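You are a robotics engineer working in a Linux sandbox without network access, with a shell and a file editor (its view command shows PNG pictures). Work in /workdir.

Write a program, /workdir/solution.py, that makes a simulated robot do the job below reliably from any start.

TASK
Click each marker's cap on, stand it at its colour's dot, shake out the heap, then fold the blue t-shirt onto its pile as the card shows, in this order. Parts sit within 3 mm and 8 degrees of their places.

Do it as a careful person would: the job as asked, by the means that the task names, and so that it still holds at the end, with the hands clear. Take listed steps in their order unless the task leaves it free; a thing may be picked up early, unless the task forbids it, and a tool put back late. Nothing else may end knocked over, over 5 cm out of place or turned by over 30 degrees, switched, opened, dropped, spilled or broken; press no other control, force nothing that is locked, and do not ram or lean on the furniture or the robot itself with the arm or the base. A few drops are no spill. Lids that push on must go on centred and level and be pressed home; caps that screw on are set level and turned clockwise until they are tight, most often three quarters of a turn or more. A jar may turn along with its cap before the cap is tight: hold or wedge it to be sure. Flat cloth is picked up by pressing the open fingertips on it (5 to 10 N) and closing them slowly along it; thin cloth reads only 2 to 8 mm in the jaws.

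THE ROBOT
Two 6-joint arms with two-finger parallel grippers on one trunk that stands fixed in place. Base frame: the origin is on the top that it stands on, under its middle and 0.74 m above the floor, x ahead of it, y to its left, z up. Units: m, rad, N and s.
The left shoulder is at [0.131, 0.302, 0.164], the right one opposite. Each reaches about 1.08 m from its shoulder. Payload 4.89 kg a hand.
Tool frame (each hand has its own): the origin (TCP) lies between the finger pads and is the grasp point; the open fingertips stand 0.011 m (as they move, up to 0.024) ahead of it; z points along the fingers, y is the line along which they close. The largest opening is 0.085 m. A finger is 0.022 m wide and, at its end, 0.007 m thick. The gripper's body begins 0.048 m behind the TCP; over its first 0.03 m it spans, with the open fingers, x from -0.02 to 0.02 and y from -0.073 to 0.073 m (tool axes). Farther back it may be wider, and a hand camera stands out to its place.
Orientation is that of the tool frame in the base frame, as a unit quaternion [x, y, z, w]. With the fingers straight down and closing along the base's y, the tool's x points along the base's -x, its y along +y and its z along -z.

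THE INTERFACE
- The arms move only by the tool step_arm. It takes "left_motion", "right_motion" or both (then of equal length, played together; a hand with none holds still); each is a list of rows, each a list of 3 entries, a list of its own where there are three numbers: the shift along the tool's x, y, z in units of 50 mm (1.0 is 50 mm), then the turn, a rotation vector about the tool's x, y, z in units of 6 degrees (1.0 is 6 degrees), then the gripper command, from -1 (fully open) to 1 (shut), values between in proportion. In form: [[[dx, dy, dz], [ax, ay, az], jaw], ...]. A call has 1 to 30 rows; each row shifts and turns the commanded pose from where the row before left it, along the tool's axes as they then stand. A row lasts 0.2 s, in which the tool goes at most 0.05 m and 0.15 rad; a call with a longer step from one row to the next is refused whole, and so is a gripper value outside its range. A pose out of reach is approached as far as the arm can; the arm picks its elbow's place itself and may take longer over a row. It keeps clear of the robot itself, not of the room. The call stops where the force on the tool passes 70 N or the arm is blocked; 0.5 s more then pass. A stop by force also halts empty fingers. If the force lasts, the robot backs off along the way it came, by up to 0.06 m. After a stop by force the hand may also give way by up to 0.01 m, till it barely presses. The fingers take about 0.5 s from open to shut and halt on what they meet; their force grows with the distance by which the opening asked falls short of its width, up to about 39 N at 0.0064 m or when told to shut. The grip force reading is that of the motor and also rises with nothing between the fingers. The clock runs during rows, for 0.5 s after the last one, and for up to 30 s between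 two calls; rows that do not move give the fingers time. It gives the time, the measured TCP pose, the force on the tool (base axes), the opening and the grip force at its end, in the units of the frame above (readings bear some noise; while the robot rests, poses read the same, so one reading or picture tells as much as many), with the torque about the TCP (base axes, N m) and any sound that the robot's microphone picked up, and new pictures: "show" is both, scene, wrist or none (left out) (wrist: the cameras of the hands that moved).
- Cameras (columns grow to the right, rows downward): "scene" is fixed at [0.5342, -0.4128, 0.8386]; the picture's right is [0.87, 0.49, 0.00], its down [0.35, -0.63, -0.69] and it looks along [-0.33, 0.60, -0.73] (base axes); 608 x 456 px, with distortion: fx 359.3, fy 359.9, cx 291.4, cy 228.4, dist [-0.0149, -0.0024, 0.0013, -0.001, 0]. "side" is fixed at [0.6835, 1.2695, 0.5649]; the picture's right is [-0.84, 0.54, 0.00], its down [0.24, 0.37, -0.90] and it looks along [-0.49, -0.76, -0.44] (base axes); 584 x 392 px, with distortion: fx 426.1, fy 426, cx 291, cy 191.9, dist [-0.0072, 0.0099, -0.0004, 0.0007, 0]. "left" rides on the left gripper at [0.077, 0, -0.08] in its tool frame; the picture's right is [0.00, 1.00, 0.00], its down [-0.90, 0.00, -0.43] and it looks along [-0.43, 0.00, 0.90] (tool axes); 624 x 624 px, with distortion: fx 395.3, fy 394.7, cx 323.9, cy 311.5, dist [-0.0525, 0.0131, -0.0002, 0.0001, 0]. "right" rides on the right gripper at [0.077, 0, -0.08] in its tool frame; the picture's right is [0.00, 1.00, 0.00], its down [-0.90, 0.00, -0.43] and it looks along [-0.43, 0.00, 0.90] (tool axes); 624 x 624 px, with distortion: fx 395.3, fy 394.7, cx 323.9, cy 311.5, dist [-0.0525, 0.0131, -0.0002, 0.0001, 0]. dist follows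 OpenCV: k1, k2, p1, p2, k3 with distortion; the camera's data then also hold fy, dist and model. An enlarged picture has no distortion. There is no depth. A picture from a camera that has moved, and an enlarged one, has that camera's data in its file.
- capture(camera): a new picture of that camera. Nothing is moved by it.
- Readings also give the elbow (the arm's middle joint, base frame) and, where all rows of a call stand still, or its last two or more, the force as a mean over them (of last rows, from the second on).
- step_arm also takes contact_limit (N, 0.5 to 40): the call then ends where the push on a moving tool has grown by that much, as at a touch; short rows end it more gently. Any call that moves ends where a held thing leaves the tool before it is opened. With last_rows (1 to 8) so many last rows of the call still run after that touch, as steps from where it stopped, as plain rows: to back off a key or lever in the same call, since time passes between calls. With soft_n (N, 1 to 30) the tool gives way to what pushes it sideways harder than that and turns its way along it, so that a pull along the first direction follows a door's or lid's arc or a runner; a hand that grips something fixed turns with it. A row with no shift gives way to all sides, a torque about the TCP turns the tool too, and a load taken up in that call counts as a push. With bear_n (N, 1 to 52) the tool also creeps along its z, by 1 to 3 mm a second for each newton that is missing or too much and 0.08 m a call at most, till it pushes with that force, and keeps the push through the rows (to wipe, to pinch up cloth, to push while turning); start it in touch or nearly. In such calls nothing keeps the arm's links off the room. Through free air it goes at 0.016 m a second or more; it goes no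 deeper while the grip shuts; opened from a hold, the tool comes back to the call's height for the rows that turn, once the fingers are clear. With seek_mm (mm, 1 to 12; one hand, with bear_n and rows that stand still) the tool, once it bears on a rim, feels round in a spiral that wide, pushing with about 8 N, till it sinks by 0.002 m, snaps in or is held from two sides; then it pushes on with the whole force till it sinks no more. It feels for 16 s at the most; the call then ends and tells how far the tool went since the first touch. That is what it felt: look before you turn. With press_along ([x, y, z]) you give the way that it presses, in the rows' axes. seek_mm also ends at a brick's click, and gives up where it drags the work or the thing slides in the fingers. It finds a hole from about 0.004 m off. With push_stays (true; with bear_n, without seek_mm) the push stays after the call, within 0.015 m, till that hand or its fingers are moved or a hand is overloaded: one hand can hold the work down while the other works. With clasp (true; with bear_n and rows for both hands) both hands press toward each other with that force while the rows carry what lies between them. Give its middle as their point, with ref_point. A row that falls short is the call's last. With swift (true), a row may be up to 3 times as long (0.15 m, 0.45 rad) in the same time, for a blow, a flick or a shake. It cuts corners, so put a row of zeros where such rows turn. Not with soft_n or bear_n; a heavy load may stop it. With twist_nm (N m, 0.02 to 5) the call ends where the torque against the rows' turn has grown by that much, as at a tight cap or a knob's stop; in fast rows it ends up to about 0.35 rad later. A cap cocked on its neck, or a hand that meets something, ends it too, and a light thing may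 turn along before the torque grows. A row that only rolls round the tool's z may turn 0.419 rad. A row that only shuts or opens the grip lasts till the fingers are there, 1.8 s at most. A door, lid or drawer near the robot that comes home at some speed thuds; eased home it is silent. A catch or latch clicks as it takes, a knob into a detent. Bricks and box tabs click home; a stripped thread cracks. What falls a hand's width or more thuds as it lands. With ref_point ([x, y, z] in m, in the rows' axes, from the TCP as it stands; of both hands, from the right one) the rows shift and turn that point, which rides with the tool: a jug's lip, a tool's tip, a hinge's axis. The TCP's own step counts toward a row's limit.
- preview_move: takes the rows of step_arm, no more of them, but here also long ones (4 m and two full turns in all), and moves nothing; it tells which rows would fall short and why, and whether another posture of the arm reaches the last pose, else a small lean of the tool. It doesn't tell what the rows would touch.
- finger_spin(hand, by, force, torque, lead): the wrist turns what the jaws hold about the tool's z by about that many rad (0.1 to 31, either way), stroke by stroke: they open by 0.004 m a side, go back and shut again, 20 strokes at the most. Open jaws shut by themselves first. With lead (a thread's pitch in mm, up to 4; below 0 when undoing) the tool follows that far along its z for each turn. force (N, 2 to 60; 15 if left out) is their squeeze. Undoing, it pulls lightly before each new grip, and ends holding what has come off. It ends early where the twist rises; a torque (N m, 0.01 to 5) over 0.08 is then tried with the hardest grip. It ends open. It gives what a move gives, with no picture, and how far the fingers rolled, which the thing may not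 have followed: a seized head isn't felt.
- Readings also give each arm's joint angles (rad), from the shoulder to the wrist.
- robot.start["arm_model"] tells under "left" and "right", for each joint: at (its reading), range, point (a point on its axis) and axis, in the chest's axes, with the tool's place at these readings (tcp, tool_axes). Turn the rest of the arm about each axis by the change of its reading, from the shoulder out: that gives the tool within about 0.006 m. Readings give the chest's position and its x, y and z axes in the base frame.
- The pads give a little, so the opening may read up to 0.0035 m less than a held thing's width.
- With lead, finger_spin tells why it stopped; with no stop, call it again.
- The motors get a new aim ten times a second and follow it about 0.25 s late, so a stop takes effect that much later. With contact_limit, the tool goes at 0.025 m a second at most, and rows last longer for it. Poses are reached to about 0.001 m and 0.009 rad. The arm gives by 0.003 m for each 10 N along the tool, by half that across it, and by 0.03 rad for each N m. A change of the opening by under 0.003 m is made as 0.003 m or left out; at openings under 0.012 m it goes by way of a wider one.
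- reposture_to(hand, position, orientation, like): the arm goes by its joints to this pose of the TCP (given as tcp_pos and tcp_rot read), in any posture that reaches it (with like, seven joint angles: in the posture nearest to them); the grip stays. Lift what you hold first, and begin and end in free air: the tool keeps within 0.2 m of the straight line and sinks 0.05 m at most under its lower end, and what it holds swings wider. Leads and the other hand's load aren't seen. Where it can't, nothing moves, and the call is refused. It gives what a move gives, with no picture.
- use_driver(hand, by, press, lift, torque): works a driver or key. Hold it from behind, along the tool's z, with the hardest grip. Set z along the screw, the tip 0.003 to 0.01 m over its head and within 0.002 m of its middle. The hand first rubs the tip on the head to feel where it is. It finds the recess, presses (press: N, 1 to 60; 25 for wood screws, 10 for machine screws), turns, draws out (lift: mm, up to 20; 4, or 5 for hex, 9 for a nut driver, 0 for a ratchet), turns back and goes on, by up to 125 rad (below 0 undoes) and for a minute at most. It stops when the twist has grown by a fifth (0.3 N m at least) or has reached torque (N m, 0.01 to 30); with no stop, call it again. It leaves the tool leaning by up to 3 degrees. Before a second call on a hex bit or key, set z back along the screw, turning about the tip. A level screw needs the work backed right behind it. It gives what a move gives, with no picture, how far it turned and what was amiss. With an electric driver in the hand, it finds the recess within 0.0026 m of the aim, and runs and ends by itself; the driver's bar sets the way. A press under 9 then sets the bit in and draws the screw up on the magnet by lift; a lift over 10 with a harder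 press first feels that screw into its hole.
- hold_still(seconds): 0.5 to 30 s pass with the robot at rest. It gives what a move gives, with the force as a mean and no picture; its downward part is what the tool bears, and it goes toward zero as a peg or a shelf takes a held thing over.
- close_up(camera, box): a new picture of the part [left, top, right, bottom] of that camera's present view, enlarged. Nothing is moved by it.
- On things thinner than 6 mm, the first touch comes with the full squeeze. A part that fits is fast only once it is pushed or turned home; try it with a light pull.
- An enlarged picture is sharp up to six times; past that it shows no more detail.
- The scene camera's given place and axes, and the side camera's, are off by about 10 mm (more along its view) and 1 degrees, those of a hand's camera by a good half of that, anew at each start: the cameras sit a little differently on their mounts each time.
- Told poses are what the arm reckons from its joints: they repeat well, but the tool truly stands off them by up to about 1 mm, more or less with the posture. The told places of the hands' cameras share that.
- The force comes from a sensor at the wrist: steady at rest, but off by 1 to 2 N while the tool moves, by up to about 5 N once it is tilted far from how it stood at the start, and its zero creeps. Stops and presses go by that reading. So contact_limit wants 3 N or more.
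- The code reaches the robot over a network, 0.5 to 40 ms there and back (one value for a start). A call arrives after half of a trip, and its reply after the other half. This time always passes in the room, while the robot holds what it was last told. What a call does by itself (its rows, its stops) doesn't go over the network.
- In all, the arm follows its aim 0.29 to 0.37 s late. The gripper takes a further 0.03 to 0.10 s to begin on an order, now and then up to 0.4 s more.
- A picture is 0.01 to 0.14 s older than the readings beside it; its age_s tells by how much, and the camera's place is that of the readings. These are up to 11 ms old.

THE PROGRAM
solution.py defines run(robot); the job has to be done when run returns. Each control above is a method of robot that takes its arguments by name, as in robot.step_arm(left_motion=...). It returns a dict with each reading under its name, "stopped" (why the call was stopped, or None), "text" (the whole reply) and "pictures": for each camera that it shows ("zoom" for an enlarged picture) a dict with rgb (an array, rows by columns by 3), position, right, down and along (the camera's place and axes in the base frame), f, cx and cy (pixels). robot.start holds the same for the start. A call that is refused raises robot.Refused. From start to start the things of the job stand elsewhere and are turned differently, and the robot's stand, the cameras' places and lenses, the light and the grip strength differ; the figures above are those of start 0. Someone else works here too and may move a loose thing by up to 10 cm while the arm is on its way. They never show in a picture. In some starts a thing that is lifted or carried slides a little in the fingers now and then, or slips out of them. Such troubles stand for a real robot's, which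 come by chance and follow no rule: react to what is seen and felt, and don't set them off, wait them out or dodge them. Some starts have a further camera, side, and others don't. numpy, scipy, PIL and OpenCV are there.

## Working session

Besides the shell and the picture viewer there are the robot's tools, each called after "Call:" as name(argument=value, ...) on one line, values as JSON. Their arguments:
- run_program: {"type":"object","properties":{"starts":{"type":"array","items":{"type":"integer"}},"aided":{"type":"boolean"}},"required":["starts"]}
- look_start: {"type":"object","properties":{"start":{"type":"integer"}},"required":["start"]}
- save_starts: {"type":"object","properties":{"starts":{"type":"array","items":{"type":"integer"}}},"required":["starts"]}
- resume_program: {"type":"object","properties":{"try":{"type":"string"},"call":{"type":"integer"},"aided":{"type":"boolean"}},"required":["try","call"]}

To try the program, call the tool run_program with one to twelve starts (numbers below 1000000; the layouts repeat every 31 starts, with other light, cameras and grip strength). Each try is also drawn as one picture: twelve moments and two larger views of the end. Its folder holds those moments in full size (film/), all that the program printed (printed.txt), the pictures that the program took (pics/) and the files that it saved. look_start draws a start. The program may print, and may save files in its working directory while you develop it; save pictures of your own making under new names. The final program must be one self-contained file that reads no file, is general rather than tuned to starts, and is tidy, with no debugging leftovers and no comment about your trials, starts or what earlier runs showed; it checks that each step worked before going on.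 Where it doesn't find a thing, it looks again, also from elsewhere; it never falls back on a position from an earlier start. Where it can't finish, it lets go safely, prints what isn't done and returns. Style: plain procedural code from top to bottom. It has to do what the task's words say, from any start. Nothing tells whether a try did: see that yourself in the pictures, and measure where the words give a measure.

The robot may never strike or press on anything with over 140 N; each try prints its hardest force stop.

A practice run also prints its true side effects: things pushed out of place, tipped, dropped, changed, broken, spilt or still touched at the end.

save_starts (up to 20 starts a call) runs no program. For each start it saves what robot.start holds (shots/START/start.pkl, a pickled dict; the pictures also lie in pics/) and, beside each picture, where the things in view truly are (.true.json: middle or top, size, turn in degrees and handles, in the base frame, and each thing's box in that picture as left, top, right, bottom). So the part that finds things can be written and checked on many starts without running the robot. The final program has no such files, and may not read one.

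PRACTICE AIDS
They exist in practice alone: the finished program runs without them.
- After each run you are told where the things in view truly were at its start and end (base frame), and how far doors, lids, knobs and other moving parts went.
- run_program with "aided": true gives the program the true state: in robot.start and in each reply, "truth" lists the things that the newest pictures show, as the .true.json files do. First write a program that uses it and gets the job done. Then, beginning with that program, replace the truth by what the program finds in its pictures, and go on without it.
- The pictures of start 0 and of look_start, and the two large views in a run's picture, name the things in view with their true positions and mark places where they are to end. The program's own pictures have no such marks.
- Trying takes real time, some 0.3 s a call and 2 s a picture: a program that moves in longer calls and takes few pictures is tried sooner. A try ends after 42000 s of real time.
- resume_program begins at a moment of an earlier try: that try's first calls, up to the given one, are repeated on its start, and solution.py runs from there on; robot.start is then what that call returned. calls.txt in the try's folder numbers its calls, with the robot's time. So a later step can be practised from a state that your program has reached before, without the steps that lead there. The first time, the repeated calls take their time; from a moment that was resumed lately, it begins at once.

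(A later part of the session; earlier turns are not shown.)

```bash
cd /workdir && cat src/see.py && cat src/base.py
```

```text
CELL = 0.002
CORNER, CELLS = np.array([-0.3, -0.35]), (500, 800)
HALF_SHIRT = np.array([(0, 0), (0, 0.17), (0.28, 0.175), (0.268, 0.21), (0.359, 0.274), (0.438, 0.152), (0.473, 0.074), (0.486, 0.06), (0.476, 0)])


def hidden_in(v, pile):
    """Where in the picture the robot, or the pile, hides what lies on the table."""
    hidden = np.zeros(v["rgb"].shape[:2], np.uint8)
    for hand, side in zip(HANDS, (-1, 1)):
        foot = np.array([at(ARM_BASE * side, z) * [side, 1, 1] for z in (0.03, 0.1, 0.17)])
        for centres, radii in [(arm(hand, *pose(hand))[2], ARM_RADII), hand_balls(*pose(hand), opening(hand)), (foot, np.full(3, 0.072))]:
            for pixel, depth, radius in zip(project(v, centres), (centres - v["place"]) @ v["axes"][:, 2], radii):
                if depth > 1.5 * radius and np.abs(pixel).max() < 2000:
                    cv2.circle(hidden, pixel.astype(int).tolist(), int(6 + 1.12 * v["lens"][0, 0] * radius / depth), 1, -1)
    corners = np.array(list(itertools.product(*(boxes()[4] + [[-0.012], [0.012]]).T)))
    if pile and ((corners - v["place"]) @ v["axes"][:, 2]).min() > 0.02:
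        cv2.fillConvexPoly(hidden, cv2.convexHull(project(v, corners).astype(np.int32)), 1)
    return hidden


def glance(hand, pile=True):
    v = snap(hand)
    return dict(v, hidden=hidden_in(v, pile))


def is_blue(rgb):
    a, b = chroma(cv2.GaussianBlur(rgb, (0, 0), 0.8))
    return (b > 0.10) & (b - a > 0.28) & (a < 0.02) & (rgb.max(-1) > 20)


def cloth_map(views, z, limits=(-np.inf, np.inf)):
    """The shirt as seen from above at the level z, within limits in y: which cells are seen, and how far each lies outside its outline."""
    grid = np.dstack([*(CORNER[:, None, None] + CELL * np.indices(CELLS)), np.full(CELLS, z)])
    rgb, seen = np.zeros((*CELLS, 3), np.uint8), np.zeros(CELLS, bool)
    for v in views:
        new = warp(v, grid, 255 - 255 * v["hidden"]) == 255
        rgb[new & ~seen], seen = warp(v, grid)[new & ~seen], seen | new
    distance, nearest = ndimage.distance_transform_edt(~seen, return_indices=True)
    blue = is_blue(rgb[tuple(nearest)]) & (distance < 0.03 / CELL) & (limits[0] < grid[..., 1]) & (grid[..., 1] < limits[1])
    labels, count = ndimage.label(ndimage.binary_opening(ndimage.binary_fill_holes(ndimage.binary_closing(blue, iterations=2))))
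    areas = ndimage.sum(seen, labels, range(1, count + 1)) * CELL ** 2
    if not count or areas.max() < 0.004:
        return None
    body = labels == 1 + areas.argmax()
    outside = np.where(body, 0.5 - ndimage.distance_transform_edt(body), ndimage.distance_transform_edt(~body) - 0.5) * CELL
    return {"rgb": rgb, "seen": seen, "body": body & seen, "outside": outside, "points": CORNER + CELL * np.argwhere(body & seen)}


def read(m, layer, points):
    return ndimage.map_coordinates(m[layer].astype(np.float32, copy=False), ((np.asarray(points)[..., :2] - CORNER) / CELL).T, order=1, mode="nearest")


def on_shirt(lie, u, w, z=0.0):
    """The point that lies u up from the middle of the hem and w to its right, for a shirt that lies at (x, y, angle)."""
    return at(lie, z) + np.multiply.outer(u, flat(lie[2])) + np.multiply.outer(w, flat(lie[2] - math.pi / 2))


def in_shirt(lie, points):
    offset = np.asarray(points)[..., :2] - lie[:2]
    return offset @ flat(lie[2])[:2], offset @ flat(lie[2] - math.pi / 2)[:2]


def outline(sides):
    """Points (u, w) along these sides of the flat shirt, a centimetre apart, and the way out from each."""
    legs = [(np.linspace(a, b, math.ceil(np.linalg.norm(b - a) / 0.01), endpoint=False), unit((b - a)[::-1] * [-1, 1])) for a, b in zip(HALF_SHIRT, HALF_SHIRT[1:])]
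    edge, out = np.vstack([points for points, _ in legs]), np.vstack([np.tile(way, (len(points), 1)) for points, way in legs])
    return np.vstack([edge * [1, s] for s in sides]), np.vstack([out * [1, s] for s in sides])


def refine(m, lie, edge):
    """The lie near this one at which the edge best follows the shirt's outline, and the misses at those of its points that are seen."""
    seen = read(m, "seen", on_shirt(lie, *edge.T)) > 0.5
    fit = least_squares(lambda x: read(m, "outside", on_shirt(x, *edge[seen].T)), lie, x_scale=[1, 1, 4], diff_step=1e-3, loss="cauchy", f_scale=0.005, max_nfev=30)
    return fit.x, np.where(seen, read(m, "outside", on_shirt(fit.x, *edge.T)), np.nan)


def match(m, edge, out, angles=range(75, 130, 5)):
    """The lie, anywhere and at about one of these angles, at which the edge best follows the shirt's outline, and its misses."""
    low, high = ((m["points"].min(0) - 0.05 - CORNER) / CELL).astype(int).clip(0), ((m["points"].max(0) + 0.05 - CORNER) / CELL).astype(int)
    signs = np.where(m["body"], 1.0, -1.0 * m["seen"])[low[0]:high[0]:2, low[1]:high[1]:2].astype(np.float32)
    middle, best = edge.mean(0), (-np.inf,)
    for angle in np.array(angles) * DEG:
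        kernel = np.zeros((181, 181), np.float32)
        for offset in (-0.03, -0.016, -0.006, 0.006, 0.016):
            cells = np.round(on_shirt((0, 0, angle), *(edge - middle + offset * out).T)[:, :2] / (2 * CELL)).astype(int) + 90
            np.add.at(kernel, tuple(cells.T), 1 if offset < 0 else -1.5)
        scores = cv2.filter2D(np.pad(signs, 1, constant_values=-1), -1, kernel, borderType=cv2.BORDER_REPLICATE)[1:-1, 1:-1]
        place = CORNER + CELL * (low + 2 * np.array(np.unravel_index(scores.argmax(), scores.shape)))
        best = max(best, (scores.max(), np.r_[on_shirt((*place, angle), *-middle)[:2], angle]), key=lambda b: b[0])
    return refine(m, best[1], edge)


def agreement(misses, within):
    """The share of an edge that lies so near the outline, where unseen points count half."""
    unseen = np.isnan(misses)
    return ((np.abs(misses[~unseen]) < within).sum() + 0.5 * unseen.sum()) / len(misses)


def side_piece(side):
    """The outline from the hem to the shoulder, in which the armpit counts threefold."""
    edge, out = outline([side])
    counts = (np.abs(edge[:, 1]) > 0.1) * (edge[:, 0] > 0.02) * (1 + 2 * (np.linalg.norm(np.abs(edge) - HALF_SHIRT[2], axis=1) < 0.045))
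    return np.repeat(edge, counts, axis=0), np.repeat(out, counts, axis=0)


def find_print(m):
    """The middle of the yellow and red print on the shirt's front; None if it doesn't show."""
    a, b = chroma(m["rgb"])
    cells = np.argwhere(m["body"] & (m["outside"] < -0.008) & (b - a < np.median((b - a)[m["body"]]) - 0.7))
    return CORNER + CELL * cells.mean(0) if len(cells) * CELL ** 2 > 0.0004 else None


def relief(views, grid):
    """The cloth's height over a millimetre grid: the level at which the views agree best on its grain."""
    grains, levels, scores = [], np.arange(0.02, 0.125, 0.001), []
    for v in views:
        light = np.log(v["rgb"].sum(-1, dtype=np.float32) + 20)
        grain = cv2.GaussianBlur(light, (0, 0), 0.8) - cv2.GaussianBlur(light, (0, 0), 3)
        grains.append(grain / np.sqrt(cv2.GaussianBlur(grain ** 2, (0, 0), 4) + 1e-6) * (1 - v["hidden"]))
    for z in levels:
        laid = np.array([warp(v, grid + z * Z, grain) for v, grain in zip(views, grains)])
        scores.append(cv2.GaussianBlur(laid.sum(0) ** 2 - (laid ** 2).sum(0), (0, 0), 5))
    return ndimage.median_filter(levels[np.argmax(scores, axis=0)], 11)


def find_collar(m, lie):
    """The lie near this one at which the shirt's neck follows the outline, and how well it does."""
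    edge, out = outline([1, -1])
    neck = np.abs(edge[:, 1]) < 0.085
    edge, neck = edge[neck & (edge[:, 0] > 0.4)], on_shirt(lie, 0.476, 0)
    best = (np.inf,)
    for angle in lie[2] + np.arange(-14, 15, 2) * DEG:
        origins = on_shirt((*neck[:2], angle), *np.meshgrid(np.arange(-0.06, 0.061, 0.003) - 0.476, np.arange(-0.04, 0.041, 0.003))).reshape(-1, 1, 3)
        misses = read(m, "outside", (origins + on_shirt((0, 0, angle), *edge.T)).reshape(-1, 3)).reshape(len(origins), -1)
        scores = np.minimum(np.abs(misses), 0.01).mean(1) + 0.002 * (angle - lie[2]) ** 2
        best = min(best, (scores.min(), np.r_[origins[scores.argmin(), 0, :2], angle]), key=lambda b: b[0])
    return best[1], best[0]
import itertools
import math
import numpy as np
import cv2
from scipy import ndimage
from scipy.optimize import least_squares
from scipy.spatial.transform import Rotation as Rot

HANDS = ("left", "right")
X, Y, Z = np.eye(3)
DEG = math.pi / 180
OTHER = {"left": "right", "right": "left"}
OPEN = 0.085
ARM_BASE = np.array([0.06, -0.42, 0.164])
CAMERA = np.array([0.077, 0.0, -0.08])
COLOURS = ("red", "yellow", "green", "purple")
BLOCK_TOP = 0.049
S = {}


class Stuck(Exception):
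    pass


def attempt(step, *facts):
    """Does a step that may fail, and tells whether it went through."""
    try:
        step(*facts)
    except Stuck as trouble:
        print(f"Setback: {trouble}.")
        failed(trouble)  #D
        return False
    return True


def unit(v):
    v = np.asarray(v, float)
    return v / max(np.linalg.norm(v), 1e-12)


def vec(x, y, z):
    return np.array([x, y, z], float)


def at(p, z):
    return vec(p[0], p[1], z)


def flat(angle):
    return vec(math.cos(angle), math.sin(angle), 0)


def spin(axis, angle):
    return cv2.Rodrigues(unit(axis) * angle)[0]


def frame(z, y):
    z = unit(z)
    y = np.asarray(y, float)
    y = unit(y - z * (y @ z))
    return np.column_stack([np.cross(y, z), y, z])


def tool(heading=0.0, tilt=0.0):
    """Fingers leaning from straight down toward the heading (degrees); the camera rides on the heading's side."""
    return spin(Z, heading * DEG) @ spin(Y, -tilt * DEG) @ frame(-Z, -Y)


def begin(robot):
    S.update(robot=robot, last=robot.start, heard="", rods={}, held={}, failures=0, dice=np.random.default_rng(0), shift=np.zeros(3), jaw={h: -1.0 for h in HANDS}, mount={h: np.zeros(6) for h in HANDS},
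             table=np.array([[-0.28, -0.53], [0.52, 0.95]]))
    S["block moved"], S["pile moved"] = np.zeros((2, 3))


def call(name, **kw):
    try:
        reply = getattr(S["robot"], name)(**kw)
    except S["robot"].Refused as refusal:
        raise Stuck(f"a call was refused: {refusal}")
    if "left_tcp_pos" in reply:
        S["last"], S["heard"] = reply, reply.get("heard") or S["heard"]
    return reply


def pose(hand):
    r = S["last"]
    return np.array(r[hand + "_tcp_pos"], float), Rot.from_quat(r[hand + "_tcp_rot"]).as_matrix()


def opening(hand):
    return S["last"][hand + "_gripper_width"]


def force(hand):
    return np.array(S["last"][hand + "_contact_force"], float)


def jaw_of(width):
    return float(np.clip(1 - 2 * width / OPEN, -1, 1))


def tip_ahead(width):
    return float(np.interp(width, [0, 0.02, 0.04, 0.06, OPEN], [0.0235, 0.024, 0.022, 0.018, 0.010]))


def line(a, b, n):
    (p, R), (q, Q) = a[:2], b[:2]
    w = Rot.from_matrix(R.T @ Q).as_rotvec()
    return [(p + (q - p) * k / n, R @ Rot.from_rotvec(w * k / n).as_matrix(), *b[2:]) for k in range(1, n + 1)]


def rows_between(a, b, step, turn):
    return int(max(1, math.ceil(np.linalg.norm(b[0] - a[0]) / step), math.ceil(Rot.from_matrix(a[1].T @ b[1]).magnitude() / turn)))


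def play(paths, **kw):
    count = max(len(p) for p in paths.values())
    rows = {}
    for hand, path in paths.items():
        path = list(path) + [path[-1]] * (count - len(path))
        p, R = pose(hand)
        rows[hand] = []
        for q, Q, *width in path:
            if width:
                S["jaw"][hand] = jaw_of(width[0])
            rows[hand].append([(R.T @ (q - p) / 0.05).tolist(), (Rot.from_matrix(R.T @ Q).as_rotvec() / (6 * DEG)).tolist(), S["jaw"][hand]])
            p, R = q, Q
    for i in range(0, count, 30):
        reply = call("step_arm", **{h + "_motion": r[i:i + 30] for h, r in rows.items()}, **kw)
        if reply["stopped"] and "contact_limit" in kw:
            return reply
        if reply["stopped"]:
            raise Stuck("a move was stopped: " + reply["stopped"])
    if "out of reach" in reply["text"] and any(np.linalg.norm(pose(h)[0] - path[-1][0]) > 0.012 for h, path in paths.items()):
        raise Stuck("an arm fell short of its goal")
    return reply


def through(stops, step=0.048, turn=0.145):
    """Rows for both hands through a list of stops; each stop maps hands to (place, axes[, opening])."""
    hands = [h for h in HANDS if any(h in s for s in stops)]
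    now = {h: pose(h) for h in hands}
    paths = {h: [] for h in hands}
    for stop in stops:
        goal = {h: (np.array(stop[h][0], float), *stop[h][1:]) if h in stop else now[h][:2] for h in hands}
        n = max(rows_between(now[h], goal[h], stop.get("step", step), turn) for h in hands)
        for h in hands:
            paths[h] += line(now[h], goal[h], max(n, stop.get("rows", 1)))
        now = goal
    return paths


def go(*stops, step=0.048, turn=0.145, **kw):
    goal = {h: kw.pop(h) for h in HANDS if h in kw}
    return play(through(list(stops) or [goal], step, turn), **kw)
```

```bash
cd /workdir && cat src/kin.py && cat src/dbg.py && cat final.py && cat mk.sh
```

```text
FIXED = np.array([[[0.085, -0.217, 0], [0.485, 0.213, 0.009]], [[0.083, -0.217, 0], [0.487, -0.206, 0.021]], [[0.083, 0.202, 0], [0.487, 0.213, 0.021]],
                  [[0.093, 0.023, 0], [0.161, 0.193, BLOCK_TOP]], [[0.22, -0.032, 0], [0.475, 0.19, 0.052]]])
# For each part of an arm, from the shoulder to the fingers: its count of spheres, their radius, and the radius that the robot itself keeps clear.
LINKS = np.array([(3, 0.074, 0.093), (8, 0.06, 0.072), (2, 0.064, 0.089), (10, 0.048, 0.05), (4, 0.046, 0.053), (2, 0.046, 0.053), (6, 0.044, 0.043),
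                  (2, 0.028, 0.022), (2, 0.018, 0.018), (1, 0.012, 0.03)])
ARM_RADII, GUARD_RADII = np.repeat(LINKS[:, 1:], LINKS[:, 0].astype(int), axis=0).T
OWN_GUARDS = GUARD_RADII[:, None] + GUARD_RADII
GUARDS = OWN_GUARDS + 0.005
GUARDS[:29, [34, -1]] += 0.028
GUARDS = np.maximum(GUARDS, GUARDS.T)
OWN_GUARDS[26] += 0.009


def dot(a, b):
    return (a * b).sum(-1, keepdims=True)


def arm(hand, p, R):
    """The arm's posture for tool poses: its last joint's angle, its margin to the joint limits, and the middles of spheres that cover it."""
    mirror = vec(1, 1 if hand == "right" else -1, 1)
    x, y, z, p = R[..., 0] * mirror, R[..., 1] * mirror, R[..., 2] * mirror, p * mirror
    wrist = p - 0.242 * z
    to_x, to_y = dot(wrist - ARM_BASE, X), dot(wrist - ARM_BASE, Y)
    swing = np.arctan2(to_y, to_x) - np.arcsin(np.minimum(1.0, 0.134 / np.hypot(to_x, to_y)))
    out, side = np.cos(swing) * X + np.sin(swing) * Y, np.cos(swing) * Y - np.sin(swing) * X
    link = np.cross(z, side)
    link = link / np.sqrt(dot(link, link) + 1e-12)
    knuckle = wrist - 0.1 * link
    far, high = dot(knuckle - ARM_BASE, out), dot(knuckle - ARM_BASE, Z)
    bend = np.arccos(np.clip((far ** 2 + high ** 2 - 0.425 ** 2 - 0.392 ** 2) / (2 * 0.425 * 0.392), -1, 1))
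    lift = np.arctan2(far, high) - np.arctan2(0.392 * np.sin(bend), 0.425 + 0.392 * np.cos(bend))
    pitch = lift + bend + np.arctan2(dot(link, Z), dot(link, out))
    roll = np.arctan2(dot(x, np.cross(link, z)), -dot(x, link))
    margins = [bend - 0.3, 2.8 - bend, lift + 1.6, pitch + 1.1, 4.7 - pitch, np.arccos(np.minimum(np.abs(dot(z, side)), 1)) - 0.3, 3.0 - np.abs(roll),
               swing + 2.85, np.hypot(to_x, to_y) - 0.15]
    upper = np.sin(lift) * out + np.cos(lift) * Z
    elbow = ARM_BASE + 0.425 * upper
    links = [(ARM_BASE + 0.065 * side, ARM_BASE + 0.143 * side), (ARM_BASE - 0.035 * upper + 0.149 * side, elbow + 0.01 * upper + 0.1 * side),
             (elbow - 0.01 * upper + 0.08 * side, elbow - 0.028 * upper + 0.16 * side), (elbow + 0.005 * side, knuckle - 0.13 * side), (knuckle - 0.135 * side, knuckle - 0.01 * side),
             (knuckle + 0.025 * link, knuckle + 0.068 * link), (wrist - 0.025 * z, wrist + 0.16 * z), (p + 0.04 * x - 0.10 * z, p + 0.08 * x - 0.095 * z),
             (p - 0.055 * y - 0.052 * z, p + 0.055 * y - 0.052 * z), (p, p)]
    middles = np.concatenate([np.linspace(a, b, int(n), axis=-2) for (a, b), n in zip(links, LINKS[:, 0])], axis=-2) * mirror
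    return roll[..., 0] * mirror[1], np.min(margins, axis=0)[..., 0], middles


def hand_balls(p, R, width):
    """Spheres that cover the fingers, the gripper's body and its camera."""
    tip, half = tip_ahead(width), width / 2
    finger = [(x * (0.011 - r), half + r, tip - back, r) for back, r in [(0.0036, 0.0036), (0.011, 0.004), (0.02, 0.006), (0.032, 0.008)] for x in (-1, 0, 1)]
    finger += [(0, half + 0.016, tip - 0.05, 0.014), (0, 0.04 + 0.3 * half, -0.055, 0.02), (0, 0.02, -0.07, 0.022)]
    balls = np.array(finger + [(x, -y, z, r) for x, y, z, r in finger] + [(0, 0, -0.11, 0.044), (0, 0, -0.16, 0.044), (0.08, 0, -0.09, 0.028), (0.05, 0, -0.10, 0.025)])
    return p[..., None, :] + balls[:, :3] @ np.swapaxes(R, -1, -2), balls[:, 3]


def boxes():
    placed = FIXED + S["shift"]
    placed[3] += S["block moved"]
    placed[4] += S["pile moved"]
    return placed


def clutter(centres, radii, but=(), tall=False):
    """How far these spheres keep from the table and from what is on it, or only from the tall things."""
    x, y, z = np.moveaxis(centres, -1, 0)
    outside = np.maximum(boxes()[:, 0] - centres[..., None, :], centres[..., None, :] - boxes()[:, 1])
    far = [(np.linalg.norm(np.maximum(outside, 0), axis=-1) + np.minimum(outside.max(-1), 0)).min(-1)]
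    if not tall:
        far += [z + 0.04 * (y > S["table"][1, 1] + radii), np.hypot(x, y) - np.where(z < 0.14, 0.056, 0.03), np.hypot(x - ARM_BASE[0], np.abs(y) + ARM_BASE[1]) - 0.08]
    for key, rod in S["rods"].items():
        if key not in but and (rod["kind"] == "standing" or not tall):
            reach = rod["length"] / 2 - 0.005
            along = np.clip(dot(centres - rod["centre"], rod["axis"]), -reach, reach + 0.03 * (rod["kind"] == "marker"))
            far.append(np.linalg.norm(centres - rod["centre"] - along * rod["axis"], axis=-1) - 0.01)
    return (np.min(far, axis=0) - radii).min(-1)


def apart(c, d, guards=GUARDS):
    """The gap between two sets of spheres; by default, those of the two arms."""
    squares = dot(c, c) + np.swapaxes(dot(d, d), -1, -2) - 2 * c @ np.swapaxes(d, -1, -2)
    return (np.sqrt(np.maximum(squares, 0)) - guards).min((-1, -2))


def gaps(margin, c):
    """How far an arm keeps from its limits, the walls, the table, the things on it, itself and the robot's fixed parts."""
    (x, y, z), r, (low, high) = np.moveaxis(c[..., :-1, :], -1, 0), ARM_RADII[:-1], S["table"]
    bases = np.hypot(np.hypot(x - ARM_BASE[0], np.abs(y) + ARM_BASE[1]), np.maximum(z - 0.18, 0)) - r - 0.072 - 0.034 * (np.arange(len(r)) == 34)
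    around = np.min([x - low[0], y - low[1], z + 0.04 * (y > high[1] + r), np.hypot(x, y) - np.where(z - r / 2 < 0.12, 0.055, 0.028)], axis=0) - r
    itself = apart(c[..., 26:, :], c[..., :11, :], OWN_GUARDS[26:, :11])
    return np.min([margin / 2, around.min(-1), bases[..., 20:].min(-1), clutter(c[..., :-1, :], r, tall=True), itself], axis=0)


def room(hand, p, R, other=None):
    _, margin, c = arm(hand, p, R)
    return np.minimum(gaps(margin, c), apart(c, arm(OTHER[hand], *(other or pose(OTHER[hand]))[:2])[2]))


def stacked(poses):
    return np.array([q[0] for q in poses]), np.array([q[1] for q in poses])


def sweep(hand, a, b, n):
    """n poses from a to b on a straight line; the tool rolls the way round that its last joint allows."""
    (p, R), (q, Q) = a[:2], b[:2]
    first, last = arm(hand, p, R)[0], arm(hand, q, Q)[0]
    lean = np.cross(R[:, 2], Q[:, 2])
    angle = math.atan2(np.linalg.norm(lean), R[:, 2] @ Q[:, 2])
    parts = np.arange(1, n + 1) / n
    poses = [(p + (q - p) * t, spin(lean, angle * t) @ R) for t in parts]
    rolls = first + (last - first) * parts - arm(hand, *stacked(poses))[0]
    return [(place, axes @ spin(Z, roll), *b[2:]) for (place, axes), roll in zip(poses, rolls)]


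def route(hand, now, stops):
    """Rows from a pose through the stops, short enough for the tool's speed."""
    path = []
    for stop in stops:
        n = rows_between(now, stop, 0.048, 0.14)
        while True:
            leg = sweep(hand, now, stop, n)
            if all(rows_between(a, b, 0.049, 0.148) == 1 for a, b in zip([now] + leg, leg)) or n > 90:
                break
            n += max(1, n // 4)
        path, now = path + leg, stop
    return path


def leeway(hand, poses, other):
    """For each pose, the room that the arm has and how far the hand keeps from the things on the table."""
    p, R = stacked(poses)
    return np.minimum(room(hand, p, R, other), clutter(*hand_balls(p, R, max(opening(hand), *poses[-1][2:], 0))))


def free_way(hand, start, goal, other, high):
    """Rows through free air between two poses: straight if there is room, else by ever wider detours. None if there is no way."""
    enough = min(0.015, max(leeway(hand, [start, goal], other).min(), 0) - 0.003)
    best, dice, (halfway, axes) = (enough - 0.008, None), np.random.default_rng(0), sweep(hand, start, goal[:2], 2)[0]
    for wide in [0, *np.linspace(0.04, 0.45, 150)]:
        level, back = high + dice.uniform(0, wide / 2), dice.choice([0, min(wide, 0.1)])
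        first, last = ([(at(p - back * R[:, 2], level), R, *width)] * bool(p[2] < level - 0.002) for p, R, *width in (start[:2], goal))
        place = halfway + wide * unit(dice.normal(size=3))
        middle = [(at(place, max(place[2], level)), spin(dice.normal(size=3), dice.uniform(0, 1.5 * wide)) @ axes)] * bool(wide)
        if wide and leeway(hand, middle, other)[0] < enough:
            continue
        path = route(hand, start, first + middle + last + [goal])
        best = max(best, (leeway(hand, path, other).min(), path), key=lambda b: b[0])
        if best[0] >= enough:
            break
    return best[1]


def travel(hand, p, R, *width, high=0.0):
    path = free_way(hand, pose(hand), (np.array(p, float), R, *width), pose(OTHER[hand]), high)
    if path is None:
        raise Stuck(f"the {hand} arm finds no free way")
    return play({hand: path})


def rest():
    return vec(0.42, -0.06, 0.28) + S["shift"], tool(130, 10)


def approach(goals):
    """The hands through free air to their poses: together if there is room, else one after the other."""
    paths = {h: route(h, pose(h), [g]) for h, g in goals.items()}
    if len(paths) == 2:
        count = max(len(p) for p in paths.values())
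        paths = {h: p + p[-1:] * (count - len(p)) for h, p in paths.items()}
        if min(leeway(h, paths[h], stacked(paths[OTHER[h]])).min() for h in HANDS) > 0.01:
            return play(paths)
    moves = sorted(goals.items(), key=lambda move: -min(room(move[0], *move[1][:2]), 0.03))
    for order in [moves, moves[::-1], [("right", rest())] + sorted(moves, key=lambda move: move[0])][:len(moves) * 2 - 1]:
        now, paths = {h: pose(h) for h in HANDS}, []
        for hand, goal in order:
            paths.append(room(hand, *goal[:2], now[OTHER[hand]]) > 0 and free_way(hand, now[hand], goal, now[OTHER[hand]], 0.08))
            now[hand] = goal
            if not paths[-1]:
                break
        else:
            return [play({hand: path}) for (hand, _), path in zip(order, paths)]
    raise Stuck("the arms find no free way")

import time as _time, os as _os, re as _re, builtins as _b
_T0 = _time.time()
_m = _re.search(r"start(\d+)", _os.getcwd())
START = int(_m.group(1)) if _m else int(_os.environ.get("START", 0))
np.set_printoptions(precision=3, suppress=True, linewidth=200)
_LOG = open("log.txt", "w") if _m else None


def print(*a, **k):
    _b.print(*a, file=_LOG, flush=True)


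def say(tag=""):
    r = S["last"]
    print(f"[{tag}] t={r['time']} wall={_time.time() - _T0:.0f}", *[f"| {h[0]} {np.round(r[h + '_tcp_pos'], 3).tolist()} F{r[h + '_contact_force']} w{r[h + '_gripper_width']:.4f}" for h in HANDS])


def shot(*cams):
    out = None
    for c in cams:
        r = S["robot"].capture(camera=c)
        for t in r.get("truth") or []:
            if t["name"] == "blue t-shirt":
                out = t
    if out:
        print("   truth", out["own_corners"], out["neck"], out["lies_open"], out["top_z"])
    return out


_call = call


def call(name, **kw):
    r = _call(name, **kw)
    extra = [l for l in r["text"].splitlines() if not _re.match(r"(time|left_|right_|chest|stopped in row|left joints|right joints|head pan|stops so far)", l)]
    if extra and _LOG:
        print("   ##", name, " | ".join(extra)[:300], [np.round(np.r_[r[h + "_tcp_pos"], r[h + "_tcp_rot"]], 3).tolist() for h in HANDS] if "meet" in r["text"] else "")
    return r


import pickle as _pickle
_count = [0]
_snap = snap
TRUTH = [None]


def snap(hand, tag=""):
    r = S["robot"].capture(camera=hand)
    v = view(r["pictures"][hand], hand)
    t = [t for t in r.get("truth") or [] if t["name"] == "blue t-shirt"]
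    TRUTH[0] = t[0] if t else None
    v["truth"] = r.get("truth")
    if tag:
        _count[0] += 1
        if t:
            print("   truth", tag, t[0].get("own_corners"), t[0].get("neck"), t[0].get("lies_open"), t[0].get("top_z"))
        if _LOG:
            _pickle.dump(dict(v=v, truth=TRUTH[0], shift=S["shift"], poses={h: pose(h) for h in HANDS}, all=r.get("truth")), open(f"v{_count[0]:02d}_{tag}.pkl", "wb"))
    return v


def fake_markers():
    for colour in COLOURS:
        S["rods"][colour, "standing"] = dict(kind="standing", colour=colour, length=0.142, centre=at(S["dots"][colour] - 0.0283 * X, 0.088), axis=Z)


def quick_setup():
    if _LOG:
        set_up_cameras()
    else:
        T = {t["name"]: t for t in S["robot"].start["truth"]}
        S["shift"] = at(np.array(T["class board"]["centre"][:2]) - [0.285, -0.002], 0)
        S["table"] = np.array([[-0.33, -0.63], [0.52, 0.80]]) + S["shift"][:2]
        S["dots"] = {c: vec(0.1475, 0.048 + 0.04 * k, 0.049) + S["shift"] for k, c in enumerate(COLOURS)}
        park("left"); park("right")
    fake_markers()


def keep(tag, views):
    _count[0] += 1
    t = TRUTH[0]
    say(tag)
    if t:
        print("   truth", tag, {k: v for k, v in t.items() if k not in ("name", "box", "centre")})
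    if _LOG:
        _pickle.dump(dict(views=views, v=views and views[0], truth=t, shift=S["shift"], mount=S["mount"], poses={h: pose(h) for h in HANDS}), open(f"v{_count[0]:02d}_{tag}.pkl", "wb"))


def resume_setup(path):
    d = _pickle.load(open("/workdir/runs/" + path, "rb"))
    S["shift"] = d["shift"]
    S["table"] = np.array([[-0.33, -0.63], [0.52, 0.80]]) + S["shift"][:2]
    for v in d["views"]:
        place, axes = v["told"]
        S["mount"][v["hand"]] = np.r_[axes.T @ (v["place"] - place), cv2.Rodrigues(axes.T @ v["axes"])[0].ravel()]
    S["mount"].update(d.get("mount", {}))
    S["dots"] = {c: vec(0.1475, 0.048 + 0.04 * k, 0.049) + S["shift"] for k, c in enumerate(COLOURS)}
    fake_markers()
    pretend_slid()
    for h in HANDS:
        S["jaw"][h] = 1.0 if opening(h) < 0.012 else jaw_of(opening(h))


def pretend_slid():
    S["block moved"] = -Y * max(0, S["shift"][1] - 0.01 - S["shift"][0] / 3)
    for rod in S["rods"].values():
        rod["centre"] = rod["centre"] + S["block moved"]


_FILM = []


def film(tag, cams=HANDS, box=(130, 190, 520, 580)):
    if not _LOG or not cams:
        return
    for c in sorted(cams, key=str):
        if c in HANDS:
            im = S["robot"].capture(camera=c)["pictures"][c]["rgb"][box[1]:box[3], box[0]:box[2]]
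        else:
            im = S["robot"].close_up(camera=c[0], box=list(c[1]))["pictures"]["zoom"]["rgb"]
        im = cv2.resize(np.ascontiguousarray(im[:, :, ::-1]), (260, 260), interpolation=cv2.INTER_AREA)
        cv2.putText(im, f"{tag} {c[0]}"[:30], (3, 14), 0, 0.45, (0, 255, 255), 1)
        _FILM.append(im)
    n = 6
    rows = _FILM + [np.zeros_like(_FILM[0])] * (-len(_FILM) % n)
    cv2.imwrite("sheet.png", np.vstack([np.hstack(rows[i:i + n]) for i in range(0, len(rows), n)]))


RUN = int(_re.search(r"runs/(\d+)", _os.getcwd()).group(1)) if _m else int(_os.environ.get("RUN", 0))


def old_map(path, z=0.003):
    resume_setup(path)
    return cloth_map(_pickle.load(open("/workdir/runs/" + path, "rb"))["views"], z)


def guarded(f):
    try:
        f()
    except Exception as e:
        import traceback
        print("CRASH", traceback.format_exc()[-700:])
        say("end")


def truth(tag, hand="left"):
    snap(hand)
    t = TRUTH[0]
    print("   truth", tag, *(f"{h[0]} {tip_of(h)} {lean_of(h).round()}" for h in HANDS), *([t["own_corners"][:2], t["neck"], t["top_z"]] if t else []))


def oblique():
    approach({"right": lookout("right", vec(0.35, 0.081, 0.06) + S["shift"], 0.36, (100, 120, 80), ASIDE, (65, 55))})
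    v = snap("right")
    if _LOG:
        cv2.imwrite("oblique.png", v["rgb"][:, :, ::-1])


def more_views(tag):
    views = []
    for heading, tilt in [(180, 25), (150, 12), (105, 25)]:
        approach({"right": lookout("right", vec(0.35, 0.081, 0.06) + S["shift"], 0.33, (heading, heading + 15), ASIDE, (tilt, tilt + 10))})
        views.append(glance("right", False))
    keep(tag, views)


def failed(e):
    import traceback
    print("STUCK", e, [f.name for f in traceback.extract_tb(e.__traceback__)][1:], S["last"]["time"])


def true_rods(tag):
    r = S["robot"].capture(camera="scene")
    print("   true", tag, *[f"{t['name']} {t['centre']} {t.get('tilt')}" for t in r.get("truth") or [] if "marker" in t["name"]], sep=" | ")


V = {}


def prepare():
    S["dice"] = np.random.default_rng(START)
import re,sys,subprocess
out=''
for f in 'base kin cam rods markers cloth see shirt main'.split():
    out+=''.join(l for l in open(f'/workdir/src/{f}.py') if not l.rstrip().endswith('#D'))
out=re.sub(r'\n{4,}','\n\n\n',out)
open('/workdir/solution.py','w').write(out)
compile(out,'solution.py','exec')
import ast,builtins
tree=ast.parse(out)
defs={n.id for n in ast.walk(tree) if isinstance(n,ast.Name) and isinstance(n.ctx,ast.Store)}|{n.name for n in ast.walk(tree) if isinstance(n,(ast.FunctionDef,ast.ClassDef,ast.ExceptHandler))}|{n.arg for n in ast.walk(tree) if isinstance(n,ast.arg)}|{(a.asname or a.name) for n in ast.walk(tree) if isinstance(n,(ast.Import,ast.ImportFrom)) for a in n.names}
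uses={n.id for n in ast.walk(tree) if isinstance(n,ast.Name) and isinstance(n.ctx,ast.Load)}
print('undefined',uses-defs-set(dir(builtins)),'unused',defs-uses-{None,'_','run'},len(out.splitlines()),'lines')
#!/bin/bash
cd /workdir/src; cat "$@" > ../solution.py
```

```bash
cd /workdir && cat lg2.py all.py all2.py t52.py; ls runs | tail -30; cat dry2.py
```

```text
import glob,re,sys
for r in sys.argv[1:]:
  for d in sorted(glob.glob(f'runs/{r}*')):
    out=[]
    for l in open(d+'/log.txt').read().splitlines():
        if l.startswith('   truth'): continue
        if m:=re.match(r'open \[.*?([\d.]+)\s*\] .*\] ([\d.]+) print ([\d.]+) \| 1 (-?\d+) ([\d.]+) \| -1 (-?\d+) ([\d.]+)',l): out.append(f"\n  <{m[2]}{'u' if float(m[3])>4 else 'd'} {m[4]}:{m[5]} {m[6]}:{m[7]}>")
        elif m:=re.match(r'\[pinch (.*) cost (\d+)\] t=([\d.]+).*w([\d.]+) \|.*w([\d.]+)',l): out.append('P'+','.join(f"{h}{int(float(t))}={float(m[4 if h=='l' else 5])*1e4:.0f}" for h,t in re.findall(r'([lr])\[\s*\S+\s+(\S+?)\]',m[1]))+f"@{float(m[3]):.0f}")
        elif m:=re.match(r'\[slide (.*)\] t=',l): out.append('S'+','.join(f"{(float(a)**2+float(b)**2)**.5*1e3:.0f}" for a,b in re.findall(r'\] \[\s*(\S+)\s+(\S+?)\s*\]',m[1])))
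        elif m:=re.match(r'length ([\d.]+) span ([\d.]+)',l): out.append(f"L{float(m[1]):.2f}/{float(m[2]):.2f}")
        elif m:=re.match(r'check (-?1) .*\] (.*)',l): out.append(f"chk[{m[2]}]")
        elif m:=re.match(r'neck off (\[.*?\])',l): out.append("neck"+m[1])
        elif m:=re.match(r'heights (\S+) (\S+) .*?\((\d+)\).*?\((\d+)\)\) low (\S+) collar (\S+)',l): out.append("H"+"/".join(f"{float(m[k])*1e3:.0f}" for k in (1,2,5,6))+f"({m[3]},{m[4]})")
        elif re.match('STUCK|CRASH|failed|on pile|Trace',l): out.append('!'+re.sub(r"'|fold_shirt', |; the commanded pose is now the measured one|a move was stopped: ","",l)[:150]+'!')
    print('==',d[5:],' '.join(out))
"""all.py run...: per run one row: top views of the kept stages, the pile view and the oblique view"""
from tsee import *
import os
n=310; rows=[]; only=os.environ.get('ONLY','')
for r in sys.argv[1:]:
  for dr in sorted(glob.glob(f'runs/{r}*')):
    ims=[]
    for f in sorted(glob.glob(dr+'/v*.pkl')):
        tag=os.path.basename(f)[4:-4]
        if (only and not any(o in tag for o in only.split(','))) or (not only and tag in ('dragged','hang','heap','tail')): continue
        d=pickle.load(open(f,'rb')); setup(d); t=d['truth'] or {}; pile='pile' in tag; size=''
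        if pile: c,half,z=np.array([0.35,0.081])+d['shift'][:2],0.17,0.07
        else:
            m=cloth_map(d['views'][::-1],0.005)
            if m is None: continue
            c=(m['points'].min(0)+m['points'].max(0))/2; half=max(np.ptp(m['points'],axis=0).max()/2+0.02,0.16); z=0.005
            rr=cv2.minAreaRect((m['points']*1000).astype(np.float32)); size=f" {min(rr[1]):.0f}x{max(rr[1]):.0f}"
        g=np.dstack([*np.meshgrid(c[0]+np.linspace(-half,half,n),c[1]+np.linspace(-half,half,n),indexing='ij'),np.full((n,n),z)])
        im=np.zeros((n,n,3),np.uint8)
        for v in d['views'][::-1 if pile else 1]:
            ok=warp(v,g,255-255*v['hidden']*(not pile))==255; im[ok]=warp(v,g)[ok]
        im=np.ascontiguousarray(im[:,:,::-1]); px=lambda p: tuple(int(x) for x in (((np.array(p[:2])-c)/half/2+0.5)*n)[::-1])
        if pile: cv2.rectangle(im,px(c-[0.122,0.1075]),px(c+[0.122,0.1075]),(0,255,255),1)
        for p in t.get('own_corners',[])[:2]+[t.get('neck',c)]: cv2.circle(im,px(p),2,(0,0,255),-1)
        for k,s in enumerate([f[5:-4].replace('start',''),f"top {t.get('top_z')} open {t.get('lies_open')}{size}"]): cv2.putText(im,s,(3,12+13*k),0,0.4,(0,255,255),1)
        ims.append(im)
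    if os.path.exists(dr+'/oblique.png') and (not only or 'pile' in only): ims.append(cv2.resize(cv2.imread(dr+'/oblique.png')[60:420,140:500],(n,n),interpolation=cv2.INTER_AREA))
    rows.append(ims)
W=int(os.environ.get('W',0)) or min(max(len(r) for r in rows),6)
blank=np.zeros((n,n,3),np.uint8)
flat_=sum(rows,[]) if os.environ.get('W') else sum([r+[blank]*(-len(r)%W) for r in rows],[])
flat_+=[blank]*(-len(flat_)%W)
cv2.imwrite('tmp/a.png',np.vstack([np.hstack(flat_[i:i+W]) for i in range(0,len(flat_),W)]))
"""all2.py run...: strip, half fold and end of each fold"""
from tsee import *
import os
n=310; out=[]
def top(f):
    tag=os.path.basename(f)[4:-4]
    d=pickle.load(open(f,'rb')); setup(d); t=d['truth'] or {}; pile='pile' in tag or 'half' in tag; size=''
    if pile: c,half,z=np.array([0.35,0.081])+d['shift'][:2],0.18,0.065
    else:
        m=cloth_map(d['views'][::-1],0.005); c=(m['points'].min(0)+m['points'].max(0))/2; half=0.28; z=0.005
    g=np.dstack([*np.meshgrid(c[0]+np.linspace(-half,half,n),c[1]+np.linspace(-half,half,n),indexing='ij'),np.full((n,n),z)])
    im=np.zeros((n,n,3),np.uint8)
    for v in d['views'][::-1 if pile else 1]:
        ok=warp(v,g,255-255*v['hidden']*(not pile))==255; im[ok]=warp(v,g)[ok]
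    im=np.ascontiguousarray(im[:,:,::-1]); px=lambda p: tuple(int(x) for x in (((np.array(p[:2])-c)/half/2+0.5)*n)[::-1])
    if pile: cv2.rectangle(im,px(c-[0.122,0.1075]),px(c+[0.122,0.1075]),(0,255,255),1)
    for p in t.get('own_corners',[])[:2]+[t.get('neck',c)]: cv2.circle(im,px(p),2,(0,0,255),-1)
    for k,s in enumerate([f[5:-4].replace('start',''),f"top {t.get('top_z')}"]): cv2.putText(im,s,(3,12+13*k),0,0.4,(0,255,255),1)
    return im
for dr in [d for r in sys.argv[1:] for d in sorted(glob.glob(f'runs/{r}*'))]:
    fs=sorted(glob.glob(dr+'/v*.pkl')); idx=[i for i,f in enumerate(fs) if 'strip' in f]
    for a,b in zip(idx,idx[1:]+[None]):
        ps=[f for f in fs[a:b] if 'pile' in f[-12:] or 'half' in f[-12:]]
        if len(ps)>1: out+=[top(fs[a]),top(ps[0]),top(ps[-1])]
out+=[np.zeros((n,n,3),np.uint8)]*(-len(out)%6)
cv2.imwrite('tmp/a.png',np.vstack([np.hstack(out[i:i+6]) for i in range(0,len(out),6)]))
from tsee import *
for dr in [d for r in sys.argv[1:] for d in sorted(glob.glob(f'runs/{r}*'))]:
    fs=[f for f in sorted(glob.glob(dr+'/v*_pile.pkl'))]
    if len(fs)<2: continue
    d=pickle.load(open(fs[-1],'rb')); t=d['truth']; T=d['v'].get('truth')
    c=np.array([0.35,0.081,0])+d['shift']
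    if '-v' in sys.argv: print([x for x in T if 'shirt' in x['name']]); break
    print(dr[5:],((np.array(t['corners'])-c)*1e3).round()[:,:2].astype(int).tolist(),'c',((np.array(t['centre'])-c)*1e3).round(),'neck',((np.array(t['neck'])-c)*1e3).round(),t['top_z'],t['lies_open'])
072_start23
072_start25
072_start28
072_start29
072_start5
072_start8
073_start0
073_start10
073_start12
073_start13
073_start17
073_start22
073_start25
073_start27
073_start29
073_start3
073_start30
073_start4
074_start0
074_start1
074_start10
074_start13
074_start2
074_start29
074_start3
074_start4
074_start5
074_start6
074_start8
074_start9
"""kinematic dry run of the cloth steps with drawn maps"""
import sys, os, numpy as np, traceback, cv2
from fake import Fake
np.set_printoptions(precision=3,suppress=True,linewidth=200)
for n in sys.argv[1:]:
    os.environ['START']=n
    G={}
    exec(open('solution.py').read(),G)
    f=Fake(int(n)%31,G); f.thick=0.007
    tags=[]
    G['keep']=lambda tag,views: tags.append(tag)
    G['film']=lambda *a: None
    G['say']=lambda t='': print('!!',tags[-1],t) if t[:5] in ('pinch','slide') else None
    G['print']=lambda *a: print('!!',*a) if a[0] in ('CRASH','STUCK','failed') else None
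    G['find_print']=lambda m: np.zeros(2) if (tags[-1] in ('diag','pile','bare') or (os.environ.get('FLIP') and tags.count('flat')==1)) else None
    def relief(views,grid):
        h=np.full(grid.shape[:2],0.07); h[-30:]=0.06; h[20,20]=float(os.environ.get('BUMP',0.09)); return h
    G['relief']=relief
    def cloth_map(views,z,limit=0,G=G,tags=tags):
        S=G['S']; sh=S['shift']; tag=tags[-1]; H=G['HALF_SHIRT']; full=np.vstack([H,(H*[1,-1])[::-1]]); lie=G['best_lie'](); W=G['HALF_WIDTH']
        if tag=='stuck': return None
        if tag=='heap': poly=np.array([(-.04,.87),(.14,.92),(.13,1.04),(-0.02,1.01)])+sh[:2]+[float(os.environ.get('HX',0)),0]
        elif tag=='tail': poly=np.array([(.47,.05),(.4,.3),(.25,.3),(.38,.04)])+[sh[0],max(.31,.31+sh[1])]
        elif tag in('pile','bare'): poly=np.array([(-1,-1),(1,-1),(1,1),(-1,1)])*[.122,.1075]+[.35,.081]+sh[:2]
        else:
            if tag=='diag': lie=np.array([.174+sh[0]+.27*max(sh[1],0),max(.29,.27+sh[1])+.03,1.36+max(sh[1],0)]); full=np.vstack([H[1:],(H*[1,-1])[:4:-1]])
            if tag=='one': full=np.clip(full,[-1,-W],[1,1])
            if tag in('strip','dragged'): full=np.clip(full,[-1,-W],[1,W])
            if tag=='half': full=np.clip(full,[.235,-W],[1,W])
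            if tag in('half','dragged'): lie=np.r_[G['on_shirt']((0.346+sh[0]+float(os.environ.get('NX',0)),0.312+sh[1],1.6),-0.476,0)[:2],1.6]
            poly=G['on_shirt'](lie,*full.T)[:,:2]
        body=np.zeros(G['CELLS'],np.uint8); cv2.fillPoly(body,[((poly-G['CORNER'])/0.002)[:,::-1].round().astype(np.int32)],1); body=body>0
        nd=G['ndimage']
        return dict(rgb=np.zeros((*body.shape,3),np.uint8),seen=np.ones_like(body),body=body,points=G['CORNER']+0.002*np.argwhere(body),outside=np.where(body,.5-nd.distance_transform_edt(body),nd.distance_transform_edt(~body)-.5)*.002)
    G['cloth_map']=cloth_map
    def hl(G=G):
        G['approach']({"right": G['lookout']("right", G['at'](G['tip_of']('left'), 0.3), 0.5, (90, 75, 105), None, (80, 70, 60))}); return 0.38
    G['hanging_length']=hl
    print('!! start',n)
    G['run'](f)
    print('!! time',f.r['time'])
```

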